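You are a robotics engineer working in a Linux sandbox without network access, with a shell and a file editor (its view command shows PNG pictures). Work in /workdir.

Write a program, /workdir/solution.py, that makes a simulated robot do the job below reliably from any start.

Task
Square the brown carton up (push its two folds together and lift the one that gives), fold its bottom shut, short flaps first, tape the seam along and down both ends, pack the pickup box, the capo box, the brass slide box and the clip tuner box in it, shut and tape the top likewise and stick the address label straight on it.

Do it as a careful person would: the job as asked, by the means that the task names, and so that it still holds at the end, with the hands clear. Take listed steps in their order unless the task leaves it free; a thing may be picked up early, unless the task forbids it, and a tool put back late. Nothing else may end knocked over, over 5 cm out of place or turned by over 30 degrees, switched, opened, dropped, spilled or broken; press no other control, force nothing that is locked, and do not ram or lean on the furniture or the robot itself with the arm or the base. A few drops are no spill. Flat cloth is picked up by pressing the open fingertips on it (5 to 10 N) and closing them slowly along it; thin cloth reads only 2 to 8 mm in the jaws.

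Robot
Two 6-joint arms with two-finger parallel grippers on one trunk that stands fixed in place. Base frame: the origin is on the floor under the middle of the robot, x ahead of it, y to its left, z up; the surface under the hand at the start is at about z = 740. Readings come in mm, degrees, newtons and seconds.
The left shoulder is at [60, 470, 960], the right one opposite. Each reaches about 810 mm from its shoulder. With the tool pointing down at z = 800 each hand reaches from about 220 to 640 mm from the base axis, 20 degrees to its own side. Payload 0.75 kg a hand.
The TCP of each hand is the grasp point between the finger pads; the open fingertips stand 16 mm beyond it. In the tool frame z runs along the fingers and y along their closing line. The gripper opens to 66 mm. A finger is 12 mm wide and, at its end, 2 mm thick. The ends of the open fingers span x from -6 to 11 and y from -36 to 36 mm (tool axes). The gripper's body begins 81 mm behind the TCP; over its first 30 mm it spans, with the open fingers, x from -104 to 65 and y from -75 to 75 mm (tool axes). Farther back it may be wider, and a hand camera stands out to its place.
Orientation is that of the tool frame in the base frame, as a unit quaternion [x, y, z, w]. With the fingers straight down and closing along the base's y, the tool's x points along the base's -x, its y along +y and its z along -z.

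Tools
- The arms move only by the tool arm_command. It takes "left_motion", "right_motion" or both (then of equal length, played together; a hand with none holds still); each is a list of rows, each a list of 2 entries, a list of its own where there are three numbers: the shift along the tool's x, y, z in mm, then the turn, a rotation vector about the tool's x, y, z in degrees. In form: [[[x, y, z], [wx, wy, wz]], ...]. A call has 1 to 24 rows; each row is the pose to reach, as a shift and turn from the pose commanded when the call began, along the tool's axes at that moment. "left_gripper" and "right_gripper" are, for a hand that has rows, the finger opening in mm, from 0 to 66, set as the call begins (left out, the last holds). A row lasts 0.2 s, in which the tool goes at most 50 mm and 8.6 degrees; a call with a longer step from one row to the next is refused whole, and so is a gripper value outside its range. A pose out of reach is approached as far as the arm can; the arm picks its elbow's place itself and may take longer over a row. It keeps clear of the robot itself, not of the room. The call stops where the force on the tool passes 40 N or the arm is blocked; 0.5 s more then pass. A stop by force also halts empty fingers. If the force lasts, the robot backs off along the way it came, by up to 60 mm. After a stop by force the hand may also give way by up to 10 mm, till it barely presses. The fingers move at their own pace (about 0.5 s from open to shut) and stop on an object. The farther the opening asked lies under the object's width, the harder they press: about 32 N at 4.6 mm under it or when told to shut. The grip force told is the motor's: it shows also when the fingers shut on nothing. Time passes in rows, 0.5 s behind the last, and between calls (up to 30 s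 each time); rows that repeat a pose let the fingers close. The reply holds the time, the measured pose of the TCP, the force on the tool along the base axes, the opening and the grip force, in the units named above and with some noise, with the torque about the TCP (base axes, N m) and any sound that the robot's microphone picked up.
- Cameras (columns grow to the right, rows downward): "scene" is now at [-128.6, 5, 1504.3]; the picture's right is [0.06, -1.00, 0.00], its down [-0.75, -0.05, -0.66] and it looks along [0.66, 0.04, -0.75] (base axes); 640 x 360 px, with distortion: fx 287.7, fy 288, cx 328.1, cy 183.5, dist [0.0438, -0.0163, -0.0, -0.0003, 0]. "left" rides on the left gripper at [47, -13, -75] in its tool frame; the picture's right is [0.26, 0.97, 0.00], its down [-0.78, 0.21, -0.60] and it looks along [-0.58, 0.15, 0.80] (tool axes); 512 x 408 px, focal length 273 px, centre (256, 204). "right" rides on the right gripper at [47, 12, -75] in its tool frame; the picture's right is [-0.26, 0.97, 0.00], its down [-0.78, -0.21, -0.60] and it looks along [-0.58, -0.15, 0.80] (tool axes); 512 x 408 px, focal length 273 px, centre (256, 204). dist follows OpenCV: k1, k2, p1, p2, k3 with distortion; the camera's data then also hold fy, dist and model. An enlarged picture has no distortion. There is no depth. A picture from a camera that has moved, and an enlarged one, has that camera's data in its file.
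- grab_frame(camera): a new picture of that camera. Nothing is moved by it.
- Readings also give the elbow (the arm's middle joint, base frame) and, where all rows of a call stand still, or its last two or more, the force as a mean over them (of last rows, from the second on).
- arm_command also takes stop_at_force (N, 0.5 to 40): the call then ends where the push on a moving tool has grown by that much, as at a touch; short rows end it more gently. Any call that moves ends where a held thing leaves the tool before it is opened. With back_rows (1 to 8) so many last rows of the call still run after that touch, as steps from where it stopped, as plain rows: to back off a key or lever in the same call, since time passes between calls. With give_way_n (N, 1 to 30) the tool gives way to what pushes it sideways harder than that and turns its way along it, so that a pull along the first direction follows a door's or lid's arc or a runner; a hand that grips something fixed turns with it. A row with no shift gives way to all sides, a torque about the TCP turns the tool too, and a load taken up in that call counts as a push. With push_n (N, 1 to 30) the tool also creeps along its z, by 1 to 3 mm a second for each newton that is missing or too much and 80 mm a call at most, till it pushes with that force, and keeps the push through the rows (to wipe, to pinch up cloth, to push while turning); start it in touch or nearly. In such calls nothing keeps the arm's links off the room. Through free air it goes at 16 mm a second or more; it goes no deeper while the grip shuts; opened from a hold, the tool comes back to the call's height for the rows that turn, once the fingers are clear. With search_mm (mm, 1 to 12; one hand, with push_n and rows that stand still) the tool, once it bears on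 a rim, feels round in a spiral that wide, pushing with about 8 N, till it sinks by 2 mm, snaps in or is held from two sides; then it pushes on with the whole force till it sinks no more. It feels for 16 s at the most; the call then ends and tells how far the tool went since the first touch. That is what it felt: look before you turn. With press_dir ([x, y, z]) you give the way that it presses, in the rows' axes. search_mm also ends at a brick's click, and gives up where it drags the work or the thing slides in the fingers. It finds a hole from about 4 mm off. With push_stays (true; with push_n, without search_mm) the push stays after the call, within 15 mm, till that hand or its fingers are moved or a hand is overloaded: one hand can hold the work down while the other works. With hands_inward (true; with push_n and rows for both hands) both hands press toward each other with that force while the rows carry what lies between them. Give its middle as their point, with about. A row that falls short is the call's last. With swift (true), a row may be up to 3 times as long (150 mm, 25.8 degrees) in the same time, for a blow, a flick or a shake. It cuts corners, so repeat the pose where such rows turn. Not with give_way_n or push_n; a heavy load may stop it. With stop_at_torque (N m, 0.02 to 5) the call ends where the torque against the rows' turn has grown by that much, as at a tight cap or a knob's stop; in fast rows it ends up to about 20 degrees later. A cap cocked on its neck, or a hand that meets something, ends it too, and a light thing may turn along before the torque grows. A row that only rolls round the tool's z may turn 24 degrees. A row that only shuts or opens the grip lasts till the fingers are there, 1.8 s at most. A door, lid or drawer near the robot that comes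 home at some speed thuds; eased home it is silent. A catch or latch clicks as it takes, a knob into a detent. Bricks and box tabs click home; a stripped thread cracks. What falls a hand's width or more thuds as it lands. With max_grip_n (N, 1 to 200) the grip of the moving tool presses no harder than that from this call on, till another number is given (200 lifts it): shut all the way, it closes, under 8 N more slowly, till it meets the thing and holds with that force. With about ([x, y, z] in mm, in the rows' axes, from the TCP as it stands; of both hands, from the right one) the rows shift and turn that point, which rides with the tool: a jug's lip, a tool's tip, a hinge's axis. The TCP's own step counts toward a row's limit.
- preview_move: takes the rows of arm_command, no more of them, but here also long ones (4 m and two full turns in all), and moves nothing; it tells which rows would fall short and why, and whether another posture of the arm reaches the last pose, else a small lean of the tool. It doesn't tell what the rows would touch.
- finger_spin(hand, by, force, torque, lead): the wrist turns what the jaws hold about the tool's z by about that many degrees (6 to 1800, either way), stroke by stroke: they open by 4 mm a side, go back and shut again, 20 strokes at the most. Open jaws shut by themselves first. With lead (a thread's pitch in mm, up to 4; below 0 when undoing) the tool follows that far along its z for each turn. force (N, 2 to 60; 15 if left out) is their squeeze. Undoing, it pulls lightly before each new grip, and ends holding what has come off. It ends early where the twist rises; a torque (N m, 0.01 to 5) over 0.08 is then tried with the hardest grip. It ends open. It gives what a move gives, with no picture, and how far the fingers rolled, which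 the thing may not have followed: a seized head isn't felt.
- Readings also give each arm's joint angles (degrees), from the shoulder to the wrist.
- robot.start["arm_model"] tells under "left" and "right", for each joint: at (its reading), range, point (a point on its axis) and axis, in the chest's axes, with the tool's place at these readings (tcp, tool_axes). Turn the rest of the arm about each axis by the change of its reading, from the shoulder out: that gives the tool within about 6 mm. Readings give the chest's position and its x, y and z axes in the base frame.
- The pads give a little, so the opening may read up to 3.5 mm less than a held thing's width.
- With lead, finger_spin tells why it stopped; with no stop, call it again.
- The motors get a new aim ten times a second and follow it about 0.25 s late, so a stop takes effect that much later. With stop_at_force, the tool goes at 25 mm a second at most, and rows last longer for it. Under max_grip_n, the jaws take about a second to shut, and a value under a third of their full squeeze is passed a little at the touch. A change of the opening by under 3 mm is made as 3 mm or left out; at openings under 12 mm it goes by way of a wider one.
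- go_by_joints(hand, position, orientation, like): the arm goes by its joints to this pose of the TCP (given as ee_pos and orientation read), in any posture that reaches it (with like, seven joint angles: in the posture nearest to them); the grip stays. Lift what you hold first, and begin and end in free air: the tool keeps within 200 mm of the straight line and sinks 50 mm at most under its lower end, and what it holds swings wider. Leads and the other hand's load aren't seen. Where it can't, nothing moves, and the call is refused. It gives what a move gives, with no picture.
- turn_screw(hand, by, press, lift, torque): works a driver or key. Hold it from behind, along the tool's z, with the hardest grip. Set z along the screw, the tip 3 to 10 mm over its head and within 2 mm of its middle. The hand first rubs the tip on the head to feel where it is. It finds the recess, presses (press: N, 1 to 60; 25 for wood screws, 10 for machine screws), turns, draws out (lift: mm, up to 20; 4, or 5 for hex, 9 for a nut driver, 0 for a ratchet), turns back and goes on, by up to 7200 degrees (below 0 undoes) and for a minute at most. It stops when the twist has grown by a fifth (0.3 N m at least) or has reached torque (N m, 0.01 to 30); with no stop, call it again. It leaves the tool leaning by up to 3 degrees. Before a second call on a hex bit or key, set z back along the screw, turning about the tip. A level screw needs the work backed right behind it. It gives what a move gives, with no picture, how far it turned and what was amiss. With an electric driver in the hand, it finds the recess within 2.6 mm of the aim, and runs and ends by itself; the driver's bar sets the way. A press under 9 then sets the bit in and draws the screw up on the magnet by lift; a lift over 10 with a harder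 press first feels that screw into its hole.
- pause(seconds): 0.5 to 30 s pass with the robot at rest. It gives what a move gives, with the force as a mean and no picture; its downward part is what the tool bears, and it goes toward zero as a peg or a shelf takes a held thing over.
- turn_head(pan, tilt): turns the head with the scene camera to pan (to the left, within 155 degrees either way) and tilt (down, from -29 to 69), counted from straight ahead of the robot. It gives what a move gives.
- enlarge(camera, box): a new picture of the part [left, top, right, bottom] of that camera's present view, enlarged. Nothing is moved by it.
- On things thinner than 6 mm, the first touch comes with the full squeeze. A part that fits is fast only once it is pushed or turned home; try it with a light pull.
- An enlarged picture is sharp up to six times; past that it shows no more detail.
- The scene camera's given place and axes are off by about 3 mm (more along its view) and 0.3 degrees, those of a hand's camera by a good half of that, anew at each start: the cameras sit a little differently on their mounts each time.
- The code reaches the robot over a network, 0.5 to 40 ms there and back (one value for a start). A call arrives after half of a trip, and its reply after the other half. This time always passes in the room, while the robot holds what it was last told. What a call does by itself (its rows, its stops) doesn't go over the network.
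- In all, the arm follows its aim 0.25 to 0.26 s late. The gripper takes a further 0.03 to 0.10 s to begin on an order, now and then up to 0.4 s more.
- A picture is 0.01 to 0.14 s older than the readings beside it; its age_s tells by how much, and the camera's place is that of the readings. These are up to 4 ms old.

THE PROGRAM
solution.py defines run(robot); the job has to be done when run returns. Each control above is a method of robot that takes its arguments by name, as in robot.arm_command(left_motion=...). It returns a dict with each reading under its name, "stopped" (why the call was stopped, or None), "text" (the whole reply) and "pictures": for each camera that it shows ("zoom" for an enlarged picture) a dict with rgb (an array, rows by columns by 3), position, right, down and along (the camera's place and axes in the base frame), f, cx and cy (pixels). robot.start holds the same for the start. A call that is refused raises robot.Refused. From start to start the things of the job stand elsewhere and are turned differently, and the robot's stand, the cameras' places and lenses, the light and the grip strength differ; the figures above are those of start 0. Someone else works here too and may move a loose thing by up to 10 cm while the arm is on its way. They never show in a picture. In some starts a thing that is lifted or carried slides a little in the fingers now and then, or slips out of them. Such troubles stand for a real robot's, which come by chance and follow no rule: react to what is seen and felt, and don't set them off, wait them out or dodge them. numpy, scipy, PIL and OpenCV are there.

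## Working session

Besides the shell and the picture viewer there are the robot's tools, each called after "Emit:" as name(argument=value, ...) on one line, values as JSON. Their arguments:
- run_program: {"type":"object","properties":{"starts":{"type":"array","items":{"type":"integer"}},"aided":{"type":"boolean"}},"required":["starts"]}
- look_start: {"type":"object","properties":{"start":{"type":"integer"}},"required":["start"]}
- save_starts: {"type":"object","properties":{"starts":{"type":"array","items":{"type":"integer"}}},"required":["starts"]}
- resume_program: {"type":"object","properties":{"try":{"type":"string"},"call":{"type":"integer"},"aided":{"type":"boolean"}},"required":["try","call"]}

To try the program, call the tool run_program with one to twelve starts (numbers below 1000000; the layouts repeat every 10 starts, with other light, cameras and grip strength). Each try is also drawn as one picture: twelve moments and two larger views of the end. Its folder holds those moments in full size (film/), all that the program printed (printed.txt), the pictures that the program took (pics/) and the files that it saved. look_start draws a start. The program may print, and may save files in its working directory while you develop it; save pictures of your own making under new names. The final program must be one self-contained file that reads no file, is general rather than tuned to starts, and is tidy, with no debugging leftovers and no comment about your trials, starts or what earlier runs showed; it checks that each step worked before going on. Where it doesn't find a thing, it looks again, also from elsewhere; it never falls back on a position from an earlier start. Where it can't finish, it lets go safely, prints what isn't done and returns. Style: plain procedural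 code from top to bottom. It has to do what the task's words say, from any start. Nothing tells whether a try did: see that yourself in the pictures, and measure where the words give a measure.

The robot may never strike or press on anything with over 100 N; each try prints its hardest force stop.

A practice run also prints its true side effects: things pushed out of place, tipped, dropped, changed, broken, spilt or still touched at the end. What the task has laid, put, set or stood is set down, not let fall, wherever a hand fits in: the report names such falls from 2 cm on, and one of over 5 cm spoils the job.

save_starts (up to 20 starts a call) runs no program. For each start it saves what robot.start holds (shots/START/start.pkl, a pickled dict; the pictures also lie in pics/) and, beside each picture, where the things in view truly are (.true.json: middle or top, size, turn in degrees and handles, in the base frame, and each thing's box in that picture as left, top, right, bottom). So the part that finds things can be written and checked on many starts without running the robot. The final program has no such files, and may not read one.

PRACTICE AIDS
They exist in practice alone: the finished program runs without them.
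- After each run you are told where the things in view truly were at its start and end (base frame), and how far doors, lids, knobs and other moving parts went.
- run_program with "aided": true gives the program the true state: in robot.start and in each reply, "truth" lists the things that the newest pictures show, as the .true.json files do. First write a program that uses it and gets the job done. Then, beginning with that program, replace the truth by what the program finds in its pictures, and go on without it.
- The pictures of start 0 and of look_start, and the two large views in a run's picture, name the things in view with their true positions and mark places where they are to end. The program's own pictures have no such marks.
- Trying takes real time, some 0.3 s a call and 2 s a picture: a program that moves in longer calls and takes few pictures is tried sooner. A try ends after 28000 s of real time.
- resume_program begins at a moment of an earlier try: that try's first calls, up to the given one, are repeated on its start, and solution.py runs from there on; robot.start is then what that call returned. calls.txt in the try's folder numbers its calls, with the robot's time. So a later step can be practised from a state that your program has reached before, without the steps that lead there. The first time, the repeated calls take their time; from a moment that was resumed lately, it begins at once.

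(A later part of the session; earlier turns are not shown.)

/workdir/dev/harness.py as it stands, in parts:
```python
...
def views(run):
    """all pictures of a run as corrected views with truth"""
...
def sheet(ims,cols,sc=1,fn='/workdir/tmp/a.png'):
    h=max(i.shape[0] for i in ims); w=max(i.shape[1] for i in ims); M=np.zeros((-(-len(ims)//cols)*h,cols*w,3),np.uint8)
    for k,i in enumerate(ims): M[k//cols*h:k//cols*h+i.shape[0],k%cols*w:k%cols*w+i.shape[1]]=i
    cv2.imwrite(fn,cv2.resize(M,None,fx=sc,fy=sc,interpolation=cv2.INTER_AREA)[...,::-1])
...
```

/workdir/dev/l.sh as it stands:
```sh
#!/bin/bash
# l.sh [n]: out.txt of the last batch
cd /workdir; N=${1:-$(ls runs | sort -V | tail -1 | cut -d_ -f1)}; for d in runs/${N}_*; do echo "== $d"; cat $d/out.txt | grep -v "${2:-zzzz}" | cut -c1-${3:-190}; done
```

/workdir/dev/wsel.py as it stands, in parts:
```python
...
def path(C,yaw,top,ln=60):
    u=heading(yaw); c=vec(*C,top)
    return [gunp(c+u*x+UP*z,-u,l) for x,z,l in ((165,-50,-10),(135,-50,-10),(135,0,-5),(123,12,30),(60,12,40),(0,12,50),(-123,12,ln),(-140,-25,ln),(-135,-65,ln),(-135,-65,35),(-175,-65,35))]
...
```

Emit:
run_program(starts=[200,201,202,203,204,205,206,207,208,209], aided=true)

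```text
start 200: the program ran to its end; ended at 521 s after 234 calls; force stops 0; side effects: none; picture: runs/116_start200/film.png
truly, at the start (base frame, mm): brown carton middle [452.0, 88.0, 742.0], turned -81.0 degrees; pickup box middle [623.0, 274.0, 758.0], turned -42.0 degrees; brown carton inside top [408.0, 81.0, 828.0], turned -81.0 degrees; capo box middle [549.0, -303.0, 753.0], turned 35.0 degrees; brass slide box middle [366.0, 305.0, 757.0], turned -17.0 degrees; clip tuner box middle [388.0, -270.0, 755.0], turned 7.0 degrees; address label middle [460.0, 448.0, 815.0], turned -105.0 degrees; brown carton left bottom flap middle [358.0, 109.0, 749.0], turned to 0.0 degrees (shut 90.0, open 0.0); brown carton left wall middle [447.0, 122.0, 749.0], turned to 2.0 degrees (shut 90.0, open 0.0); brown carton front bottom flap middle [359.0, 74.0, 742.0], turned to 0.0 degrees (shut 90.0, open 0.0); brown carton back bottom flap middle [385.0, -94.0, 752.0], turned to 0.0 degrees (shut 90.0, open 0.0); brown carton left top flap middle [536.0, 136.0, 749.0], turned to 0.0 degrees (shut 90.0, open 0.0); brown carton front top flap middle [545.0, 102.0, 742.0], turned to 0.0 degrees (shut 90.0, open 0.0); label feeder middle [485.0, 441.0, 777.0], turned -105.0 degrees; brown carton back wall middle [477.0, -80.0, 752.0], turned to 178.0 degrees (shut 90.0, open 0.0); brown carton back top flap middle [570.0, -66.0, 752.0], turned to 0.0 degrees (shut 90.0, open 0.0)
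truly, at the end (base frame, mm): brown carton middle [338.0, -135.0, 876.0], turned -38.0 degrees; pickup box middle [623.0, 274.0, 758.0], turned -42.0 degrees; capo box middle [549.0, -303.0, 753.0], turned 35.0 degrees; brass slide box middle [439.0, 318.0, 757.0], turned -46.0 degrees; clip tuner box middle [388.0, -270.0, 755.0], turned 7.0 degrees; brown carton front bottom flap middle [359.0, -107.0, 953.0], turned to 52.6 degrees (shut 90.0, open 0.0)
truly, parts that move: brown carton left bottom flap turns from 90 (shut) to 0 (open) degrees: 0 at the start, 0 to 121.4 on the way, 89.1 at the end; brown carton left wall turns from 90 (shut) to 0 (open) degrees: 2 at the start, 2 to 135 on the way, 89.7 at the end; brown carton front bottom flap turns from 90 (shut) to 0 (open) degrees: 0 at the start, 0 to 90.3 on the way, 52.6 at the end; brown carton back bottom flap turns from 90 (shut) to 0 (open) degrees: 0 at the start, -1.5 to 90.3 on the way, 52.6 at the end; brown carton left top flap turns from 90 (shut) to 0 (open) degrees: 0 at the start, 0 to 0 on the way, -0 at the end; brown carton front top flap turns from 90 (shut) to 0 (open) degrees: 0 at the start, -2.1 to 2.7 on the way, 1.4 at the end; brown carton back wall turns from 90 (shut) to 0 (open) degrees: 178 at the start, 45 to 178 on the way, 90.3 at the end; brown carton back top flap turns from 90 (shut) to 0 (open) degrees: 0 at the start, -1.4 to 2.8 on the way, 0.3 at the end

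start 201: the program ran to its end; ended at 627 s after 299 calls; force stops 0; side effects: none; picture: runs/116_start201/film.png
truly, at the start (base frame, mm): pickup box middle [364.0, 333.0, 758.0], turned -177.0 degrees; brown carton inside top [355.0, 149.0, 828.0], turned -119.0 degrees; capo box middle [449.0, -220.0, 753.0], turned 6.0 degrees; brass slide box middle [232.0, 295.0, 757.0], turned -11.0 degrees; clip tuner box middle [233.0, -230.0, 755.0], turned -13.0 degrees; address label middle [399.0, 473.0, 815.0], turned -66.0 degrees; brown carton back wall middle [313.0, -21.0, 752.0], turned to 178.0 degrees (shut 90.0, open 0.0); brown carton back bottom flap middle [230.0, 24.0, 752.0], turned to 0.0 degrees (shut 90.0, open 0.0); brown carton back top flap middle [395.0, -66.0, 752.0], turned to 0.0 degrees (shut 90.0, open 0.0); brown carton front bottom flap middle [312.0, 173.0, 742.0], turned to 0.0 degrees (shut 90.0, open 0.0); brown carton left wall middle [411.0, 159.0, 749.0], turned to 2.0 degrees (shut 90.0, open 0.0); brown carton left bottom flap middle [332.0, 202.0, 749.0], turned to 0.0 degrees (shut 90.0, open 0.0); brown carton front top flap middle [477.0, 83.0, 742.0], turned to 0.0 degrees (shut 90.0, open 0.0); label feeder middle [422.0, 483.0, 777.0], turned -66.0 degrees; brown carton left top flap middle [490.0, 116.0, 749.0], turned to 0.0 degrees (shut 90.0, open 0.0)
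truly, at the end (base frame, mm): brown carton middle [343.0, -138.0, 876.0], turned -36.0 degrees; pickup box middle [299.0, 354.0, 758.0], turned -46.0 degrees; capo box middle [482.0, -261.0, 753.0], turned -19.0 degrees; clip tuner box middle [223.0, -307.0, 755.0], turned -176.0 degrees; address label middle [399.0, 473.0, 815.0], turned -66.0 degrees; label feeder middle [422.0, 483.0, 777.0], turned -66.0 degrees; red tape gun middle [378.0, -344.0, 769.0], turned -79.0 degrees; brown carton front bottom flap middle [363.0, -111.0, 953.0], turned to 52.6 degrees (shut 90.0, open 0.0)
truly, parts that move: brown carton back wall turns from 90 (shut) to 0 (open) degrees: 178 at the start, 45 to 178 on the way, 90.3 at the end; brown carton back bottom flap turns from 90 (shut) to 0 (open) degrees: 0 at the start, -1.5 to 90.3 on the way, 52.7 at the end; brown carton back top flap turns from 90 (shut) to 0 (open) degrees: 0 at the start, -1 to 2.7 on the way, 1.7 at the end; brown carton front bottom flap turns from 90 (shut) to 0 (open) degrees: 0 at the start, 0 to 90.3 on the way, 52.6 at the end; brown carton left wall turns from 90 (shut) to 0 (open) degrees: 2 at the start, 2 to 135 on the way, 89.8 at the end; brown carton left bottom flap turns from 90 (shut) to 0 (open) degrees: 0 at the start, 0 to 121.6 on the way, 87.6 at the end; brown carton front top flap turns from 90 (shut) to 0 (open) degrees: 0 at the start, -1.6 to 3.2 on the way, 0.1 at the end; brown carton left top flap turns from 90 (shut) to 0 (open) degrees: 0 at the start, 0 to 0 on the way, 0 at the end

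start 202: the program ran to its end; ended at 557 s after 270 calls; force stops 0; side effects: none; picture: runs/116_start202/film.png
truly, at the start (base frame, mm): pickup box middle [352.0, 341.0, 758.0], turned -57.0 degrees; brown carton inside top [377.0, 80.0, 828.0], turned -101.0 degrees; capo box middle [453.0, -356.0, 753.0], turned -169.0 degrees; brass slide box middle [680.0, 151.0, 757.0], turned -177.0 degrees; clip tuner box middle [350.0, -269.0, 755.0], turned -77.0 degrees; address label middle [565.0, 333.0, 815.0], turned -66.0 degrees; brown carton left bottom flap middle [338.0, 123.0, 749.0], turned to 0.0 degrees (shut 90.0, open 0.0); brown carton left wall middle [427.0, 106.0, 749.0], turned to 2.0 degrees (shut 90.0, open 0.0); brown carton front bottom flap middle [328.0, 89.0, 742.0], turned to 0.0 degrees (shut 90.0, open 0.0); brown carton back bottom flap middle [297.0, -78.0, 752.0], turned to 0.0 degrees (shut 90.0, open 0.0); brown carton left top flap middle [515.0, 90.0, 749.0], turned to 0.0 degrees (shut 90.0, open 0.0); brown carton back wall middle [389.0, -95.0, 752.0], turned to 178.0 degrees (shut 90.0, open 0.0); brown carton front top flap middle [513.0, 54.0, 742.0], turned to 0.0 degrees (shut 90.0, open 0.0); label feeder middle [589.0, 344.0, 777.0], turned -66.0 degrees; brown carton back top flap middle [482.0, -113.0, 752.0], turned to 0.0 degrees (shut 90.0, open 0.0)
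truly, at the end (base frame, mm): brown carton middle [344.0, -135.0, 876.0], turned -39.0 degrees; capo box middle [453.0, -356.0, 753.0], turned -169.0 degrees; brass slide box middle [584.0, 223.0, 757.0], turned 180.0 degrees; clip tuner box middle [306.0, -349.0, 755.0], turned -80.0 degrees; red tape gun middle [476.0, -432.0, 776.0], turned -44.0 degrees; brown carton front bottom flap middle [365.0, -108.0, 953.0], turned to 52.6 degrees (shut 90.0, open 0.0)
truly, parts that move: brown carton left bottom flap turns from 90 (shut) to 0 (open) degrees: 0 at the start, 0 to 120 on the way, 87.6 at the end; brown carton left wall turns from 90 (shut) to 0 (open) degrees: 2 at the start, 2 to 135 on the way, 89.7 at the end; brown carton front bottom flap turns from 90 (shut) to 0 (open) degrees: 0 at the start, 0 to 90.3 on the way, 52.6 at the end; brown carton back bottom flap turns from 90 (shut) to 0 (open) degrees: 0 at the start, -2 to 90.3 on the way, 52.6 at the end; brown carton left top flap turns from 90 (shut) to 0 (open) degrees: 0 at the start, 0 to 0 on the way, -0 at the end; brown carton back wall turns from 90 (shut) to 0 (open) degrees: 178 at the start, 45 to 178 on the way, 90.2 at the end; brown carton front top flap turns from 90 (shut) to 0 (open) degrees: 0 at the start, -2.2 to 3.2 on the way, 1.4 at the end; brown carton back top flap turns from 90 (shut) to 0 (open) degrees: 0 at the start, -3.6 to 3.9 on the way, -0.1 at the end

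start 203: the program ran to its end; ended at 627 s after 316 calls; force stops 0; side effects: none; picture: runs/116_start203/film.png
truly, at the start (base frame, mm): brown carton middle [440.0, 135.0, 742.0], turned -90.0 degrees; pickup box middle [465.0, 320.0, 758.0], turned -2.0 degrees; brown carton inside top [395.0, 135.0, 828.0], turned -90.0 degrees; capo box middle [465.0, -218.0, 753.0], turned 2.0 degrees; brass slide box middle [353.0, 358.0, 757.0], turned -42.0 degrees; clip tuner box middle [340.0, -225.0, 755.0], turned 4.0 degrees; address label middle [475.0, 440.0, 815.0], turned -90.0 degrees; brown carton back bottom flap middle [346.0, -35.0, 752.0], turned to 0.0 degrees (shut 90.0, open 0.0); brown carton back wall middle [440.0, -35.0, 752.0], turned to 178.0 degrees (shut 90.0, open 0.0); brown carton front bottom flap middle [346.0, 135.0, 742.0], turned to 0.0 degrees (shut 90.0, open 0.0); brown carton left bottom flap middle [350.0, 170.0, 749.0], turned to 0.0 degrees (shut 90.0, open 0.0); brown carton back top flap middle [534.0, -35.0, 752.0], turned to 0.0 degrees (shut 90.0, open 0.0); brown carton left wall middle [440.0, 170.0, 749.0], turned to 2.0 degrees (shut 90.0, open 0.0); label feeder middle [501.0, 440.0, 777.0], turned -90.0 degrees; brown carton front top flap middle [534.0, 135.0, 742.0], turned to 0.0 degrees (shut 90.0, open 0.0); brown carton left top flap middle [530.0, 170.0, 749.0], turned to 0.0 degrees (shut 90.0, open 0.0)
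truly, at the end (base frame, mm): brown carton middle [342.0, -128.0, 876.0], turned -39.0 degrees; capo box middle [325.0, -321.0, 753.0], turned -1.0 degrees; brass slide box middle [318.0, 323.0, 757.0], turned -45.0 degrees; clip tuner box middle [299.0, -460.0, 755.0], turned 45.0 degrees; brown carton front bottom flap middle [364.0, -101.0, 953.0], turned to 52.6 degrees (shut 90.0, open 0.0)
truly, parts that move: brown carton back bottom flap turns from 90 (shut) to 0 (open) degrees: 0 at the start, -1.5 to 90.3 on the way, 52.6 at the end; brown carton back wall turns from 90 (shut) to 0 (open) degrees: 178 at the start, 45 to 178 on the way, 90.2 at the end; brown carton front bottom flap turns from 90 (shut) to 0 (open) degrees: 0 at the start, 0 to 90.3 on the way, 52.6 at the end; brown carton left bottom flap turns from 90 (shut) to 0 (open) degrees: 0 at the start, 0 to 119.6 on the way, 87.6 at the end; brown carton back top flap turns from 90 (shut) to 0 (open) degrees: 0 at the start, -1 to 3.8 on the way, 1.9 at the end; brown carton left wall turns from 90 (shut) to 0 (open) degrees: 2 at the start, 2 to 135 on the way, 89.8 at the end; brown carton front top flap turns from 90 (shut) to 0 (open) degrees: 0 at the start, -1.7 to 3.1 on the way, 0.6 at the end; brown carton left top flap turns from 90 (shut) to 0 (open) degrees: 0 at the start, 0 to 0 on the way, 0 at the end

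start 204: the program ran to its end; ended at 585 s after 286 calls; force stops 0; side effects: none; picture: runs/116_start204/film.png
truly, at the start (base frame, mm): brown carton middle [371.0, 102.0, 742.0], turned -91.0 degrees; pickup box middle [402.0, 328.0, 758.0], turned -12.0 degrees; brown carton inside top [326.0, 102.0, 828.0], turned -91.0 degrees; capo box middle [461.0, -228.0, 753.0], turned 4.0 degrees; brass slide box middle [346.0, 428.0, 757.0], turned 152.0 degrees; clip tuner box middle [343.0, -226.0, 755.0], turned 158.0 degrees; address label middle [558.0, 421.0, 815.0], turned -120.0 degrees; brown carton back bottom flap middle [274.0, -67.0, 752.0], turned to 0.0 degrees (shut 90.0, open 0.0); brown carton back wall middle [368.0, -68.0, 752.0], turned to 178.0 degrees (shut 90.0, open 0.0); brown carton front bottom flap middle [277.0, 103.0, 742.0], turned to 0.0 degrees (shut 90.0, open 0.0); brown carton back top flap middle [461.0, -70.0, 752.0], turned to 0.0 degrees (shut 90.0, open 0.0); brown carton left bottom flap middle [281.0, 138.0, 749.0], turned to 0.0 degrees (shut 90.0, open 0.0); brown carton left wall middle [371.0, 137.0, 749.0], turned to 2.0 degrees (shut 90.0, open 0.0); label feeder middle [580.0, 408.0, 777.0], turned -120.0 degrees; brown carton front top flap middle [465.0, 100.0, 742.0], turned to 0.0 degrees (shut 90.0, open 0.0); brown carton left top flap middle [461.0, 135.0, 749.0], turned to 0.0 degrees (shut 90.0, open 0.0)
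truly, at the end (base frame, mm): brown carton middle [339.0, -131.0, 876.0], turned -39.0 degrees; pickup box middle [423.0, 360.0, 758.0], turned -43.0 degrees; capo box middle [397.0, -294.0, 753.0], turned 73.0 degrees; brass slide box middle [346.0, 428.0, 757.0], turned 152.0 degrees; clip tuner box middle [334.0, -279.0, 755.0], turned -2.0 degrees; red tape gun middle [455.0, -299.0, 791.0], turned -36.0 degrees; brown carton front bottom flap middle [360.0, -105.0, 953.0], turned to 52.6 degrees (shut 90.0, open 0.0)
truly, parts that move: brown carton back bottom flap turns from 90 (shut) to 0 (open) degrees: 0 at the start, -1.6 to 90.3 on the way, 52.6 at the end; brown carton back wall turns from 90 (shut) to 0 (open) degrees: 178 at the start, 45 to 178 on the way, 90.3 at the end; brown carton front bottom flap turns from 90 (shut) to 0 (open) degrees: 0 at the start, 0 to 90.3 on the way, 52.6 at the end; brown carton back top flap turns from 90 (shut) to 0 (open) degrees: 0 at the start, -0.9 to 3.6 on the way, -0.1 at the end; brown carton left bottom flap turns from 90 (shut) to 0 (open) degrees: 0 at the start, 0 to 120.6 on the way, 87.6 at the end; brown carton left wall turns from 90 (shut) to 0 (open) degrees: 2 at the start, 2 to 135 on the way, 89.7 at the end; brown carton front top flap turns from 90 (shut) to 0 (open) degrees: 0 at the start, -1.5 to 4.4 on the way, 2.2 at the end; brown carton left top flap turns from 90 (shut) to 0 (open) degrees: 0 at the start, 0 to 0 on the way, -0 at the end

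start 205: the program ran to its end; ended at 609 s after 309 calls; force stops 0; side effects: none; picture: runs/116_start205/film.png
truly, at the start (base frame, mm): brown carton middle [490.0, 135.0, 742.0], turned -90.0 degrees; pickup box middle [515.0, 320.0, 758.0], turned -2.0 degrees; brown carton inside top [445.0, 135.0, 828.0], turned -90.0 degrees; capo box middle [515.0, -218.0, 753.0], turned 2.0 degrees; brass slide box middle [379.0, 356.0, 757.0], turned -10.0 degrees; clip tuner box middle [390.0, -225.0, 755.0], turned 4.0 degrees; address label middle [525.0, 440.0, 815.0], turned -90.0 degrees; label feeder middle [551.0, 440.0, 777.0], turned -90.0 degrees; brown carton left wall middle [490.0, 170.0, 749.0], turned to 2.0 degrees (shut 90.0, open 0.0); brown carton left bottom flap middle [400.0, 170.0, 749.0], turned to 0.0 degrees (shut 90.0, open 0.0); brown carton back bottom flap middle [396.0, -35.0, 752.0], turned to 0.0 degrees (shut 90.0, open 0.0); brown carton left top flap middle [580.0, 170.0, 749.0], turned to 0.0 degrees (shut 90.0, open 0.0); brown carton front bottom flap middle [396.0, 135.0, 742.0], turned to 0.0 degrees (shut 90.0, open 0.0); brown carton front top flap middle [584.0, 135.0, 742.0], turned to 0.0 degrees (shut 90.0, open 0.0); brown carton back wall middle [490.0, -35.0, 752.0], turned to 178.0 degrees (shut 90.0, open 0.0); brown carton back top flap middle [584.0, -35.0, 752.0], turned to 0.0 degrees (shut 90.0, open 0.0)
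truly, at the end (base frame, mm): brown carton middle [338.0, -132.0, 876.0], turned -36.0 degrees; capo box middle [368.0, -353.0, 753.0], turned -4.0 degrees; brass slide box middle [354.0, 362.0, 757.0], turned -90.0 degrees; clip tuner box middle [401.0, -475.0, 755.0], turned 91.0 degrees; red tape gun middle [355.0, -276.0, 780.0], turned -30.0 degrees; brown carton front bottom flap middle [358.0, -104.0, 953.0], turned to 52.6 degrees (shut 90.0, open 0.0)
truly, parts that move: brown carton left wall turns from 90 (shut) to 0 (open) degrees: 2 at the start, 2 to 135 on the way, 89.7 at the end; brown carton left bottom flap turns from 90 (shut) to 0 (open) degrees: 0 at the start, 0 to 120 on the way, 87.7 at the end; brown carton back bottom flap turns from 90 (shut) to 0 (open) degrees: 0 at the start, -2.1 to 90.3 on the way, 52.7 at the end; brown carton left top flap turns from 90 (shut) to 0 (open) degrees: 0 at the start, 0 to 0 on the way, -0 at the end; brown carton front bottom flap turns from 90 (shut) to 0 (open) degrees: 0 at the start, 0 to 90.3 on the way, 52.6 at the end; brown carton front top flap turns from 90 (shut) to 0 (open) degrees: 0 at the start, -2.3 to 2.6 on the way, 0.7 at the end; brown carton back wall turns from 90 (shut) to 0 (open) degrees: 178 at the start, 45 to 178 on the way, 90.3 at the end; brown carton back top flap turns from 90 (shut) to 0 (open) degrees: 0 at the start, -1.8 to 2.8 on the way, 1.6 at the end

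start 206: the program ran to its end; ended at 580 s after 283 calls; force stops 0; side effects: none; picture: runs/116_start206/film.png
truly, at the start (base frame, mm): pickup box middle [508.0, 316.0, 758.0], turned 30.0 degrees; brown carton inside top [432.0, 107.0, 828.0], turned -96.0 degrees; capo box middle [403.0, -223.0, 753.0], turned -11.0 degrees; brass slide box middle [394.0, 286.0, 757.0], turned -25.0 degrees; clip tuner box middle [306.0, -239.0, 755.0], turned -98.0 degrees; address label middle [440.0, 471.0, 815.0], turned -74.0 degrees; brown carton back bottom flap middle [366.0, -57.0, 752.0], turned to 0.0 degrees (shut 90.0, open 0.0); brown carton left bottom flap middle [390.0, 147.0, 749.0], turned to 0.0 degrees (shut 90.0, open 0.0); brown carton back wall middle [459.0, -67.0, 752.0], turned to 178.0 degrees (shut 90.0, open 0.0); brown carton front bottom flap middle [383.0, 112.0, 742.0], turned to 0.0 degrees (shut 90.0, open 0.0); brown carton left wall middle [480.0, 137.0, 749.0], turned to 2.0 degrees (shut 90.0, open 0.0); brown carton back top flap middle [552.0, -76.0, 752.0], turned to 0.0 degrees (shut 90.0, open 0.0); label feeder middle [465.0, 478.0, 777.0], turned -74.0 degrees; brown carton left top flap middle [569.0, 128.0, 749.0], turned to 0.0 degrees (shut 90.0, open 0.0); brown carton front top flap middle [570.0, 93.0, 742.0], turned to 0.0 degrees (shut 90.0, open 0.0)
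truly, at the end (base frame, mm): brown carton middle [337.0, -126.0, 876.0], turned -40.0 degrees; pickup box middle [563.0, 322.0, 758.0], turned 91.0 degrees; capo box middle [397.0, -278.0, 753.0], turned -179.0 degrees; brass slide box middle [325.0, 233.0, 757.0], turned -100.0 degrees; clip tuner box middle [298.0, -278.0, 755.0], turned 180.0 degrees; address label middle [440.0, 471.0, 815.0], turned -74.0 degrees; label feeder middle [465.0, 478.0, 777.0], turned -74.0 degrees; brown carton front bottom flap middle [359.0, -100.0, 953.0], turned to 52.6 degrees (shut 90.0, open 0.0)
truly, parts that move: brown carton back bottom flap turns from 90 (shut) to 0 (open) degrees: 0 at the start, -1.5 to 90.3 on the way, 52.7 at the end; brown carton left bottom flap turns from 90 (shut) to 0 (open) degrees: 0 at the start, 0 to 120.2 on the way, 87.6 at the end; brown carton back wall turns from 90 (shut) to 0 (open) degrees: 178 at the start, 45 to 178 on the way, 90.3 at the end; brown carton front bottom flap turns from 90 (shut) to 0 (open) degrees: 0 at the start, 0 to 90.3 on the way, 52.6 at the end; brown carton left wall turns from 90 (shut) to 0 (open) degrees: 2 at the start, 2 to 135 on the way, 89.7 at the end; brown carton back top flap turns from 90 (shut) to 0 (open) degrees: 0 at the start, -1.9 to 3.2 on the way, 1.4 at the end; brown carton left top flap turns from 90 (shut) to 0 (open) degrees: 0 at the start, 0 to 0 on the way, -0 at the end; brown carton front top flap turns from 90 (shut) to 0 (open) degrees: 0 at the start, -2.1 to 3.3 on the way, 0.9 at the end

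start 207: the program ran to its end; ended at 604 s after 311 calls; force stops 0; side effects: none; picture: runs/116_start207/film.png
truly, at the start (base frame, mm): brown carton middle [390.0, 135.0, 742.0], turned -90.0 degrees; pickup box middle [314.0, 406.0, 758.0], turned -5.0 degrees; brown carton inside top [345.0, 135.0, 828.0], turned -90.0 degrees; capo box middle [415.0, -218.0, 753.0], turned 2.0 degrees; brass slide box middle [384.0, 296.0, 757.0], turned 150.0 degrees; clip tuner box middle [290.0, -225.0, 755.0], turned 4.0 degrees; address label middle [425.0, 440.0, 815.0], turned -90.0 degrees; brown carton back bottom flap middle [296.0, -35.0, 752.0], turned to 0.0 degrees (shut 90.0, open 0.0); label feeder middle [451.0, 440.0, 777.0], turned -90.0 degrees; brown carton back wall middle [390.0, -35.0, 752.0], turned to 178.0 degrees (shut 90.0, open 0.0); brown carton front bottom flap middle [296.0, 135.0, 742.0], turned to 0.0 degrees (shut 90.0, open 0.0); brown carton left bottom flap middle [300.0, 170.0, 749.0], turned to 0.0 degrees (shut 90.0, open 0.0); brown carton left wall middle [390.0, 170.0, 749.0], turned to 2.0 degrees (shut 90.0, open 0.0); brown carton back top flap middle [484.0, -35.0, 752.0], turned to 0.0 degrees (shut 90.0, open 0.0); brown carton left top flap middle [480.0, 170.0, 749.0], turned to 0.0 degrees (shut 90.0, open 0.0); brown carton front top flap middle [484.0, 135.0, 742.0], turned to 0.0 degrees (shut 90.0, open 0.0)
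truly, at the end (base frame, mm): brown carton middle [345.0, -133.0, 876.0], turned -38.0 degrees; capo box middle [278.0, -318.0, 753.0], turned 0.0 degrees; brass slide box middle [437.0, 327.0, 757.0], turned 91.0 degrees; clip tuner box middle [298.0, -476.0, 755.0], turned 0.0 degrees; label feeder middle [451.0, 440.0, 777.0], turned -90.0 degrees; red tape gun middle [399.0, -339.0, 776.0], turned -32.0 degrees; brown carton front bottom flap middle [366.0, -106.0, 953.0], turned to 52.5 degrees (shut 90.0, open 0.0)
truly, parts that move: brown carton back bottom flap turns from 90 (shut) to 0 (open) degrees: 0 at the start, -2.2 to 90.3 on the way, 52.5 at the end; brown carton back wall turns from 90 (shut) to 0 (open) degrees: 178 at the start, 45 to 178 on the way, 90.1 at the end; brown carton front bottom flap turns from 90 (shut) to 0 (open) degrees: 0 at the start, 0 to 90.3 on the way, 52.5 at the end; brown carton left bottom flap turns from 90 (shut) to 0 (open) degrees: 0 at the start, 0 to 119.1 on the way, 87.5 at the end; brown carton left wall turns from 90 (shut) to 0 (open) degrees: 2 at the start, 2 to 135 on the way, 89.8 at the end; brown carton back top flap turns from 90 (shut) to 0 (open) degrees: 0 at the start, -2.5 to 3.1 on the way, -0.1 at the end; brown carton left top flap turns from 90 (shut) to 0 (open) degrees: 0 at the start, 0 to 0 on the way, 0 at the end; brown carton front top flap turns from 90 (shut) to 0 (open) degrees: 0 at the start, -1.2 to 3.2 on the way, 1.7 at the end

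start 208: the program ran to its end; ended at 667 s after 361 calls; force stops 0; side effects: none; picture: runs/116_start208/film.png
truly, at the start (base frame, mm): pickup box middle [365.0, 320.0, 758.0], turned -2.0 degrees; brown carton inside top [295.0, 135.0, 828.0], turned -90.0 degrees; capo box middle [365.0, -218.0, 753.0], turned 2.0 degrees; brass slide box middle [241.0, 356.0, 757.0], turned -155.0 degrees; clip tuner box middle [240.0, -225.0, 755.0], turned 4.0 degrees; address label middle [375.0, 440.0, 815.0], turned -90.0 degrees; brown carton back bottom flap middle [246.0, -35.0, 752.0], turned to 0.0 degrees (shut 90.0, open 0.0); brown carton back wall middle [340.0, -35.0, 752.0], turned to 178.0 degrees (shut 90.0, open 0.0); label feeder middle [401.0, 440.0, 777.0], turned -90.0 degrees; brown carton front bottom flap middle [246.0, 135.0, 742.0], turned to 0.0 degrees (shut 90.0, open 0.0); brown carton back top flap middle [434.0, -35.0, 752.0], turned to 0.0 degrees (shut 90.0, open 0.0); brown carton left bottom flap middle [250.0, 170.0, 749.0], turned to 0.0 degrees (shut 90.0, open 0.0); brown carton left wall middle [340.0, 170.0, 749.0], turned to 2.0 degrees (shut 90.0, open 0.0); brown carton front top flap middle [434.0, 135.0, 742.0], turned to 0.0 degrees (shut 90.0, open 0.0); brown carton left top flap middle [430.0, 170.0, 749.0], turned to 0.0 degrees (shut 90.0, open 0.0); red tape gun middle [364.0, -356.0, 769.0], turned 10.0 degrees
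truly, at the end (base frame, mm): brown carton middle [339.0, -140.0, 876.0], turned -37.0 degrees; pickup box middle [418.0, 320.0, 758.0], turned 90.0 degrees; capo box middle [540.0, -281.0, 753.0], turned 1.0 degrees; brass slide box middle [260.0, 418.0, 757.0], turned 179.0 degrees; clip tuner box middle [258.0, -275.0, 755.0], turned 3.0 degrees; address label middle [375.0, 440.0, 815.0], turned -90.0 degrees; label feeder middle [401.0, 440.0, 777.0], turned -90.0 degrees; red tape gun middle [407.0, -391.0, 769.0], turned -23.0 degrees; brown carton front bottom flap middle [359.0, -113.0, 953.0], turned to 52.7 degrees (shut 90.0, open 0.0)
truly, parts that move: brown carton back bottom flap turns from 90 (shut) to 0 (open) degrees: 0 at the start, -2 to 90.3 on the way, 52.7 at the end; brown carton back wall turns from 90 (shut) to 0 (open) degrees: 178 at the start, 45 to 178 on the way, 90.4 at the end; brown carton front bottom flap turns from 90 (shut) to 0 (open) degrees: 0 at the start, 0 to 90.3 on the way, 52.7 at the end; brown carton back top flap turns from 90 (shut) to 0 (open) degrees: 0 at the start, -2.8 to 2.7 on the way, -0.6 at the end; brown carton left bottom flap turns from 90 (shut) to 0 (open) degrees: 0 at the start, 0 to 121 on the way, 87.7 at the end; brown carton left wall turns from 90 (shut) to 0 (open) degrees: 2 at the start, 2 to 135 on the way, 89.6 at the end; brown carton front top flap turns from 90 (shut) to 0 (open) degrees: 0 at the start, -1.9 to 3.6 on the way, 1.3 at the end; brown carton left top flap turns from 90 (shut) to 0 (open) degrees: 0 at the start, 0 to 0 on the way, -0 at the end

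start 209: the program ran to its end; ended at 846 s after 383 calls; force stops 0; side effects: none; picture: runs/116_start209/film.png
truly, at the start (base frame, mm): pickup box middle [424.0, 334.0, 758.0], turned 10.0 degrees; brown carton inside top [382.0, 97.0, 828.0], turned -91.0 degrees; capo box middle [505.0, -228.0, 753.0], turned 5.0 degrees; brass slide box middle [318.0, 352.0, 757.0], turned 159.0 degrees; clip tuner box middle [310.0, -243.0, 755.0], turned -8.0 degrees; address label middle [582.0, 398.0, 815.0], turned -91.0 degrees; brown carton back bottom flap middle [331.0, -72.0, 752.0], turned to 0.0 degrees (shut 90.0, open 0.0); brown carton back wall middle [425.0, -73.0, 752.0], turned to 178.0 degrees (shut 90.0, open 0.0); brown carton back top flap middle [519.0, -74.0, 752.0], turned to 0.0 degrees (shut 90.0, open 0.0); brown carton front bottom flap middle [333.0, 98.0, 742.0], turned to 0.0 degrees (shut 90.0, open 0.0); brown carton left bottom flap middle [337.0, 133.0, 749.0], turned to 0.0 degrees (shut 90.0, open 0.0); brown carton left wall middle [427.0, 132.0, 749.0], turned to 2.0 degrees (shut 90.0, open 0.0); brown carton left top flap middle [517.0, 131.0, 749.0], turned to 0.0 degrees (shut 90.0, open 0.0); brown carton front top flap middle [520.0, 96.0, 742.0], turned to 0.0 degrees (shut 90.0, open 0.0); label feeder middle [608.0, 397.0, 777.0], turned -91.0 degrees; red tape gun middle [530.0, -394.0, 769.0], turned 24.0 degrees
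truly, at the end (base frame, mm): brown carton middle [343.0, -126.0, 876.0], turned -34.0 degrees; brown carton inside top [392.0, -54.0, 921.0], turned -34.0 degrees; capo box middle [444.0, -282.0, 753.0], turned -1.0 degrees; brass slide box middle [304.0, 362.0, 757.0], turned 90.0 degrees; clip tuner box middle [328.0, -310.0, 755.0], turned -1.0 degrees
truly, parts that move: brown carton back bottom flap turns from 90 (shut) to 0 (open) degrees: 0 at the start, -1.5 to 90.3 on the way, 90.3 at the end; brown carton back wall turns from 90 (shut) to 0 (open) degrees: 178 at the start, 45 to 178 on the way, 90.2 at the end; brown carton back top flap turns from 90 (shut) to 0 (open) degrees: 0 at the start, -1.5 to 3.4 on the way, 1.6 at the end; brown carton front bottom flap turns from 90 (shut) to 0 (open) degrees: 0 at the start, 0 to 90.3 on the way, 90.2 at the end; brown carton left bottom flap turns from 90 (shut) to 0 (open) degrees: 0 at the start, 0 to 117.4 on the way, 90 at the end; brown carton left wall turns from 90 (shut) to 0 (open) degrees: 2 at the start, 2 to 135 on the way, 89.8 at the end; brown carton left top flap turns from 90 (shut) to 0 (open) degrees: 0 at the start, 0 to 0 on the way, -0 at the end; brown carton front top flap turns from 90 (shut) to 0 (open) degrees: 0 at the start, -1.8 to 4.1 on the way, 0 at the end
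```

```bash
cd /workdir && dev/l.sh "" "s3 $\|Trouble in the step 'shut" 250 | sed 's/short(0).*hold_shut//'; cat > tmp/v.py <<'EOF'
import sys; sys.path.insert(0,'/workdir/dev')
from harness import *
ims=[views(d[5:])[-1].rgb[:,100:600] for d in sorted(glob.glob(f'runs/{sys.argv[1]}_*'))]
sheet(ims,4,.65)
EOF
python tmp/v.py 116
```

```text
== runs/116_start200
85 s2 93:(brass ) 120:open_tube(14)=[(382,89,740|-79.9) 95.55] 138:sway_tube(146) 147:sway_tube(145)  @[403 -48] -78.0
DROP at 0.5 roll at [ 601.7 -512.6  866.8] x [ 0.9 -0.4  0.2] z [-0.2  0.2  1. ]
166 s4 169: 215:take_gun EXC <lambda>>seal>tape_seam>raise_gun>need  @[ 338 -135] -38.0
CKPT 232_dropped 232 t=518.1
{}
== runs/116_start201
84 s2 92:(pickup) 117:(capo) 141:(clip t) 166:drag_flat 175:drag_flat 184:open_tube(14)=[(384,91,740|-79.8) 95.68] 202:sway_tube(146) 211:sway_tube(145)  @[405 -66] -81.0
DROP at 2.44 roll at [ 451.  -359.6  845.7] x [ 0.3 -0.7 -0.7] z [ 0.3 -0.6  0.7]
230 s4 233: 279:take_gun EXC <lambda>>seal>tape_seam>raise_gun>need  @[ 343 -138] -36.0
CKPT 297_dropped 297 t=624.1
{}
== runs/116_start202
85 s2 93:(pickup) 117:(brass ) 132:(brass ) 155:open_tube(14)=[(386,89,740|-80.6) 96.02] 173:sway_tube(146) 182:sway_tube(145)  @[409 -51] -77.0
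DROP at 2.04 roll at [ 569.4 -460.8  841.8] x [ 0.5 -0.6 -0.6] z [ 0.3 -0.5  0.8]
201 s4 204: 250:take_gun EXC <lambda>>seal>tape_seam>raise_gun>need  @[ 343 -135] -39.0
CKPT 268_dropped 268 t=554.2
{}
== runs/116_start203
85 s2 93:(pickup) 120:(capo) 144:(brass ) 168:(clip t) 191:drag_flat 200:open_tube(14)=[(391,102,740|-80.8) 89.37] 218:sway_tube(146) 227:sway_tube(145)  @[409 -34] -79.0
DROP at 3.76 roll at [ 529.6 -275.8  875.5] x [-0.  -0.4 -0.9] z [-0.1 -0.9  0.4]
246 s4 249: 295:take_gun EXC <lambda>>seal>tape_seam>raise_gun>need  @[ 343 -127] -39.0
CKPT 314_dropped 314 t=624.5
{}
== runs/116_start204
85 s2 93:(pickup) 121:(capo) 145:(clip t) 170:open_tube(14)=[(383,94,740|-80.8) 93.03] 188:sway_tube(146) 197:sway_tube(145)  @[402 -40] -80.0
DROP at 3.08 roll at [ 539.  -334.6  869.7] x [ 0.2 -0.5 -0.8] z [ 0.3 -0.8  0.6]
216 s4 219: 265:take_gun EXC <lambda>>seal>tape_seam>raise_gun>need  @[ 338 -131] -39.0
CKPT 284_dropped 284 t=582.3
{}
== runs/116_start205
85 s2 93:(pickup) 117:(capo) 141:(brass ) 168:(clip t) 191:open_tube(14)=[(384,88,740|-80.4) 95.74] 209:sway_tube(146) 218:sway_tube(145)  @[399 -47] -78.0
  [296] STOP stopped in row 6 (right hand): the held thing left the tool
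DROP at 3.87 roll at [ 555.1 -314.4  884. ] x [ 0.3 -0.6 -0.8] z [ 0.3 -0.7  0.7]
237 s4 240: 286:take_gun EXC <lambda>>seal>tape_seam>raise_gun>need  @[ 338 -131] -36.0
CKPT 307_dropped 307 t=606.7
{}
== runs/116_start206
85 s2 93:(pickup) 117:(capo) 144:(clip t) 167:open_tube(14)=[(386,87,740|-80.3) 96.71] 185:sway_tube(146) 194:sway_tube(145)  @[407 -57] -80.0
DROP at 3.91 roll at [ 560.5 -281.9  875.4] x [-0.  -0.4 -0.9] z [-0.1 -0.9  0.4]
213 s4 216: 262:take_gun EXC <lambda>>seal>tape_seam>raise_gun>need  @[ 337 -126] -40.0
CKPT 281_dropped 281 t=577.2
{}
== runs/116_start207
85 s2 93:(pickup) 117:(capo) 141:(brass ) 165:(clip t) 188:drag_flat 197:open_tube(14)=[(387,95,740|-82.4) 92.11] 215:sway_tube(146) 224:sway_tube(145)  @[397 -32] -81.0
DROP at 1.71 roll at [ 461.2 -343.   828.9] x [ 0.7 -0.5 -0.5] z [ 0.4 -0.3  0.9]
243 s4 246: 292:take_gun EXC <lambda>>seal>tape_seam>raise_gun>need  @[ 345 -133] -38.0
CKPT 309_dropped 309 t=601.6
{}
== runs/116_start208
  [104] STOP stopped in row 5 (left hand): the held thing left the tool
  [172] STOP stopped in row 4 (left hand): the held thing left the tool
85 s2 93:(pickup) 111:(pickup) 136:(capo) 160:(brass ) 180:(brass ) 204:(clip t) 229:drag_flat 238:open_tube(14)=[(387,87,740|-80.9) 96.59] 256:sway_tube(146) 265:sway_tube(145)  @[406 -59] -81.0
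DROP at 0.8 roll at [ 456.  -378.6  830.1] x [ 0.9 -0.3 -0.1] z [0.1 0.1 1. ]
284 s4 287: 334:slide_gun 333:take_gun EXC <lambda>>seal>tape_seam>raise_gun>need  @[ 338 -141] -37.0
CKPT 359_dropped 359 t=664.4
{}
== runs/116_start209
85 s2 93:(pickup) 117:(capo) 141:(brass ) 167:open_tube(14)=[(389,96,740|-80.5) 92.45] 185:sway_tube(146) 194:sway_tube(145)  @[409 -42] -81.0
DROP at 4.75 roll at [ 579.6 -198.8  892.3] x [ 0.  -0.1 -1. ] z [-0.4 -0.9  0.1]
213 s4 216: 329:take_gun 344:start_tape(9) 352:end_tape(9) 374:is_taped=True  @[ 343 -126] -34.0
Done: the carton is packed, taped and labelled.
```

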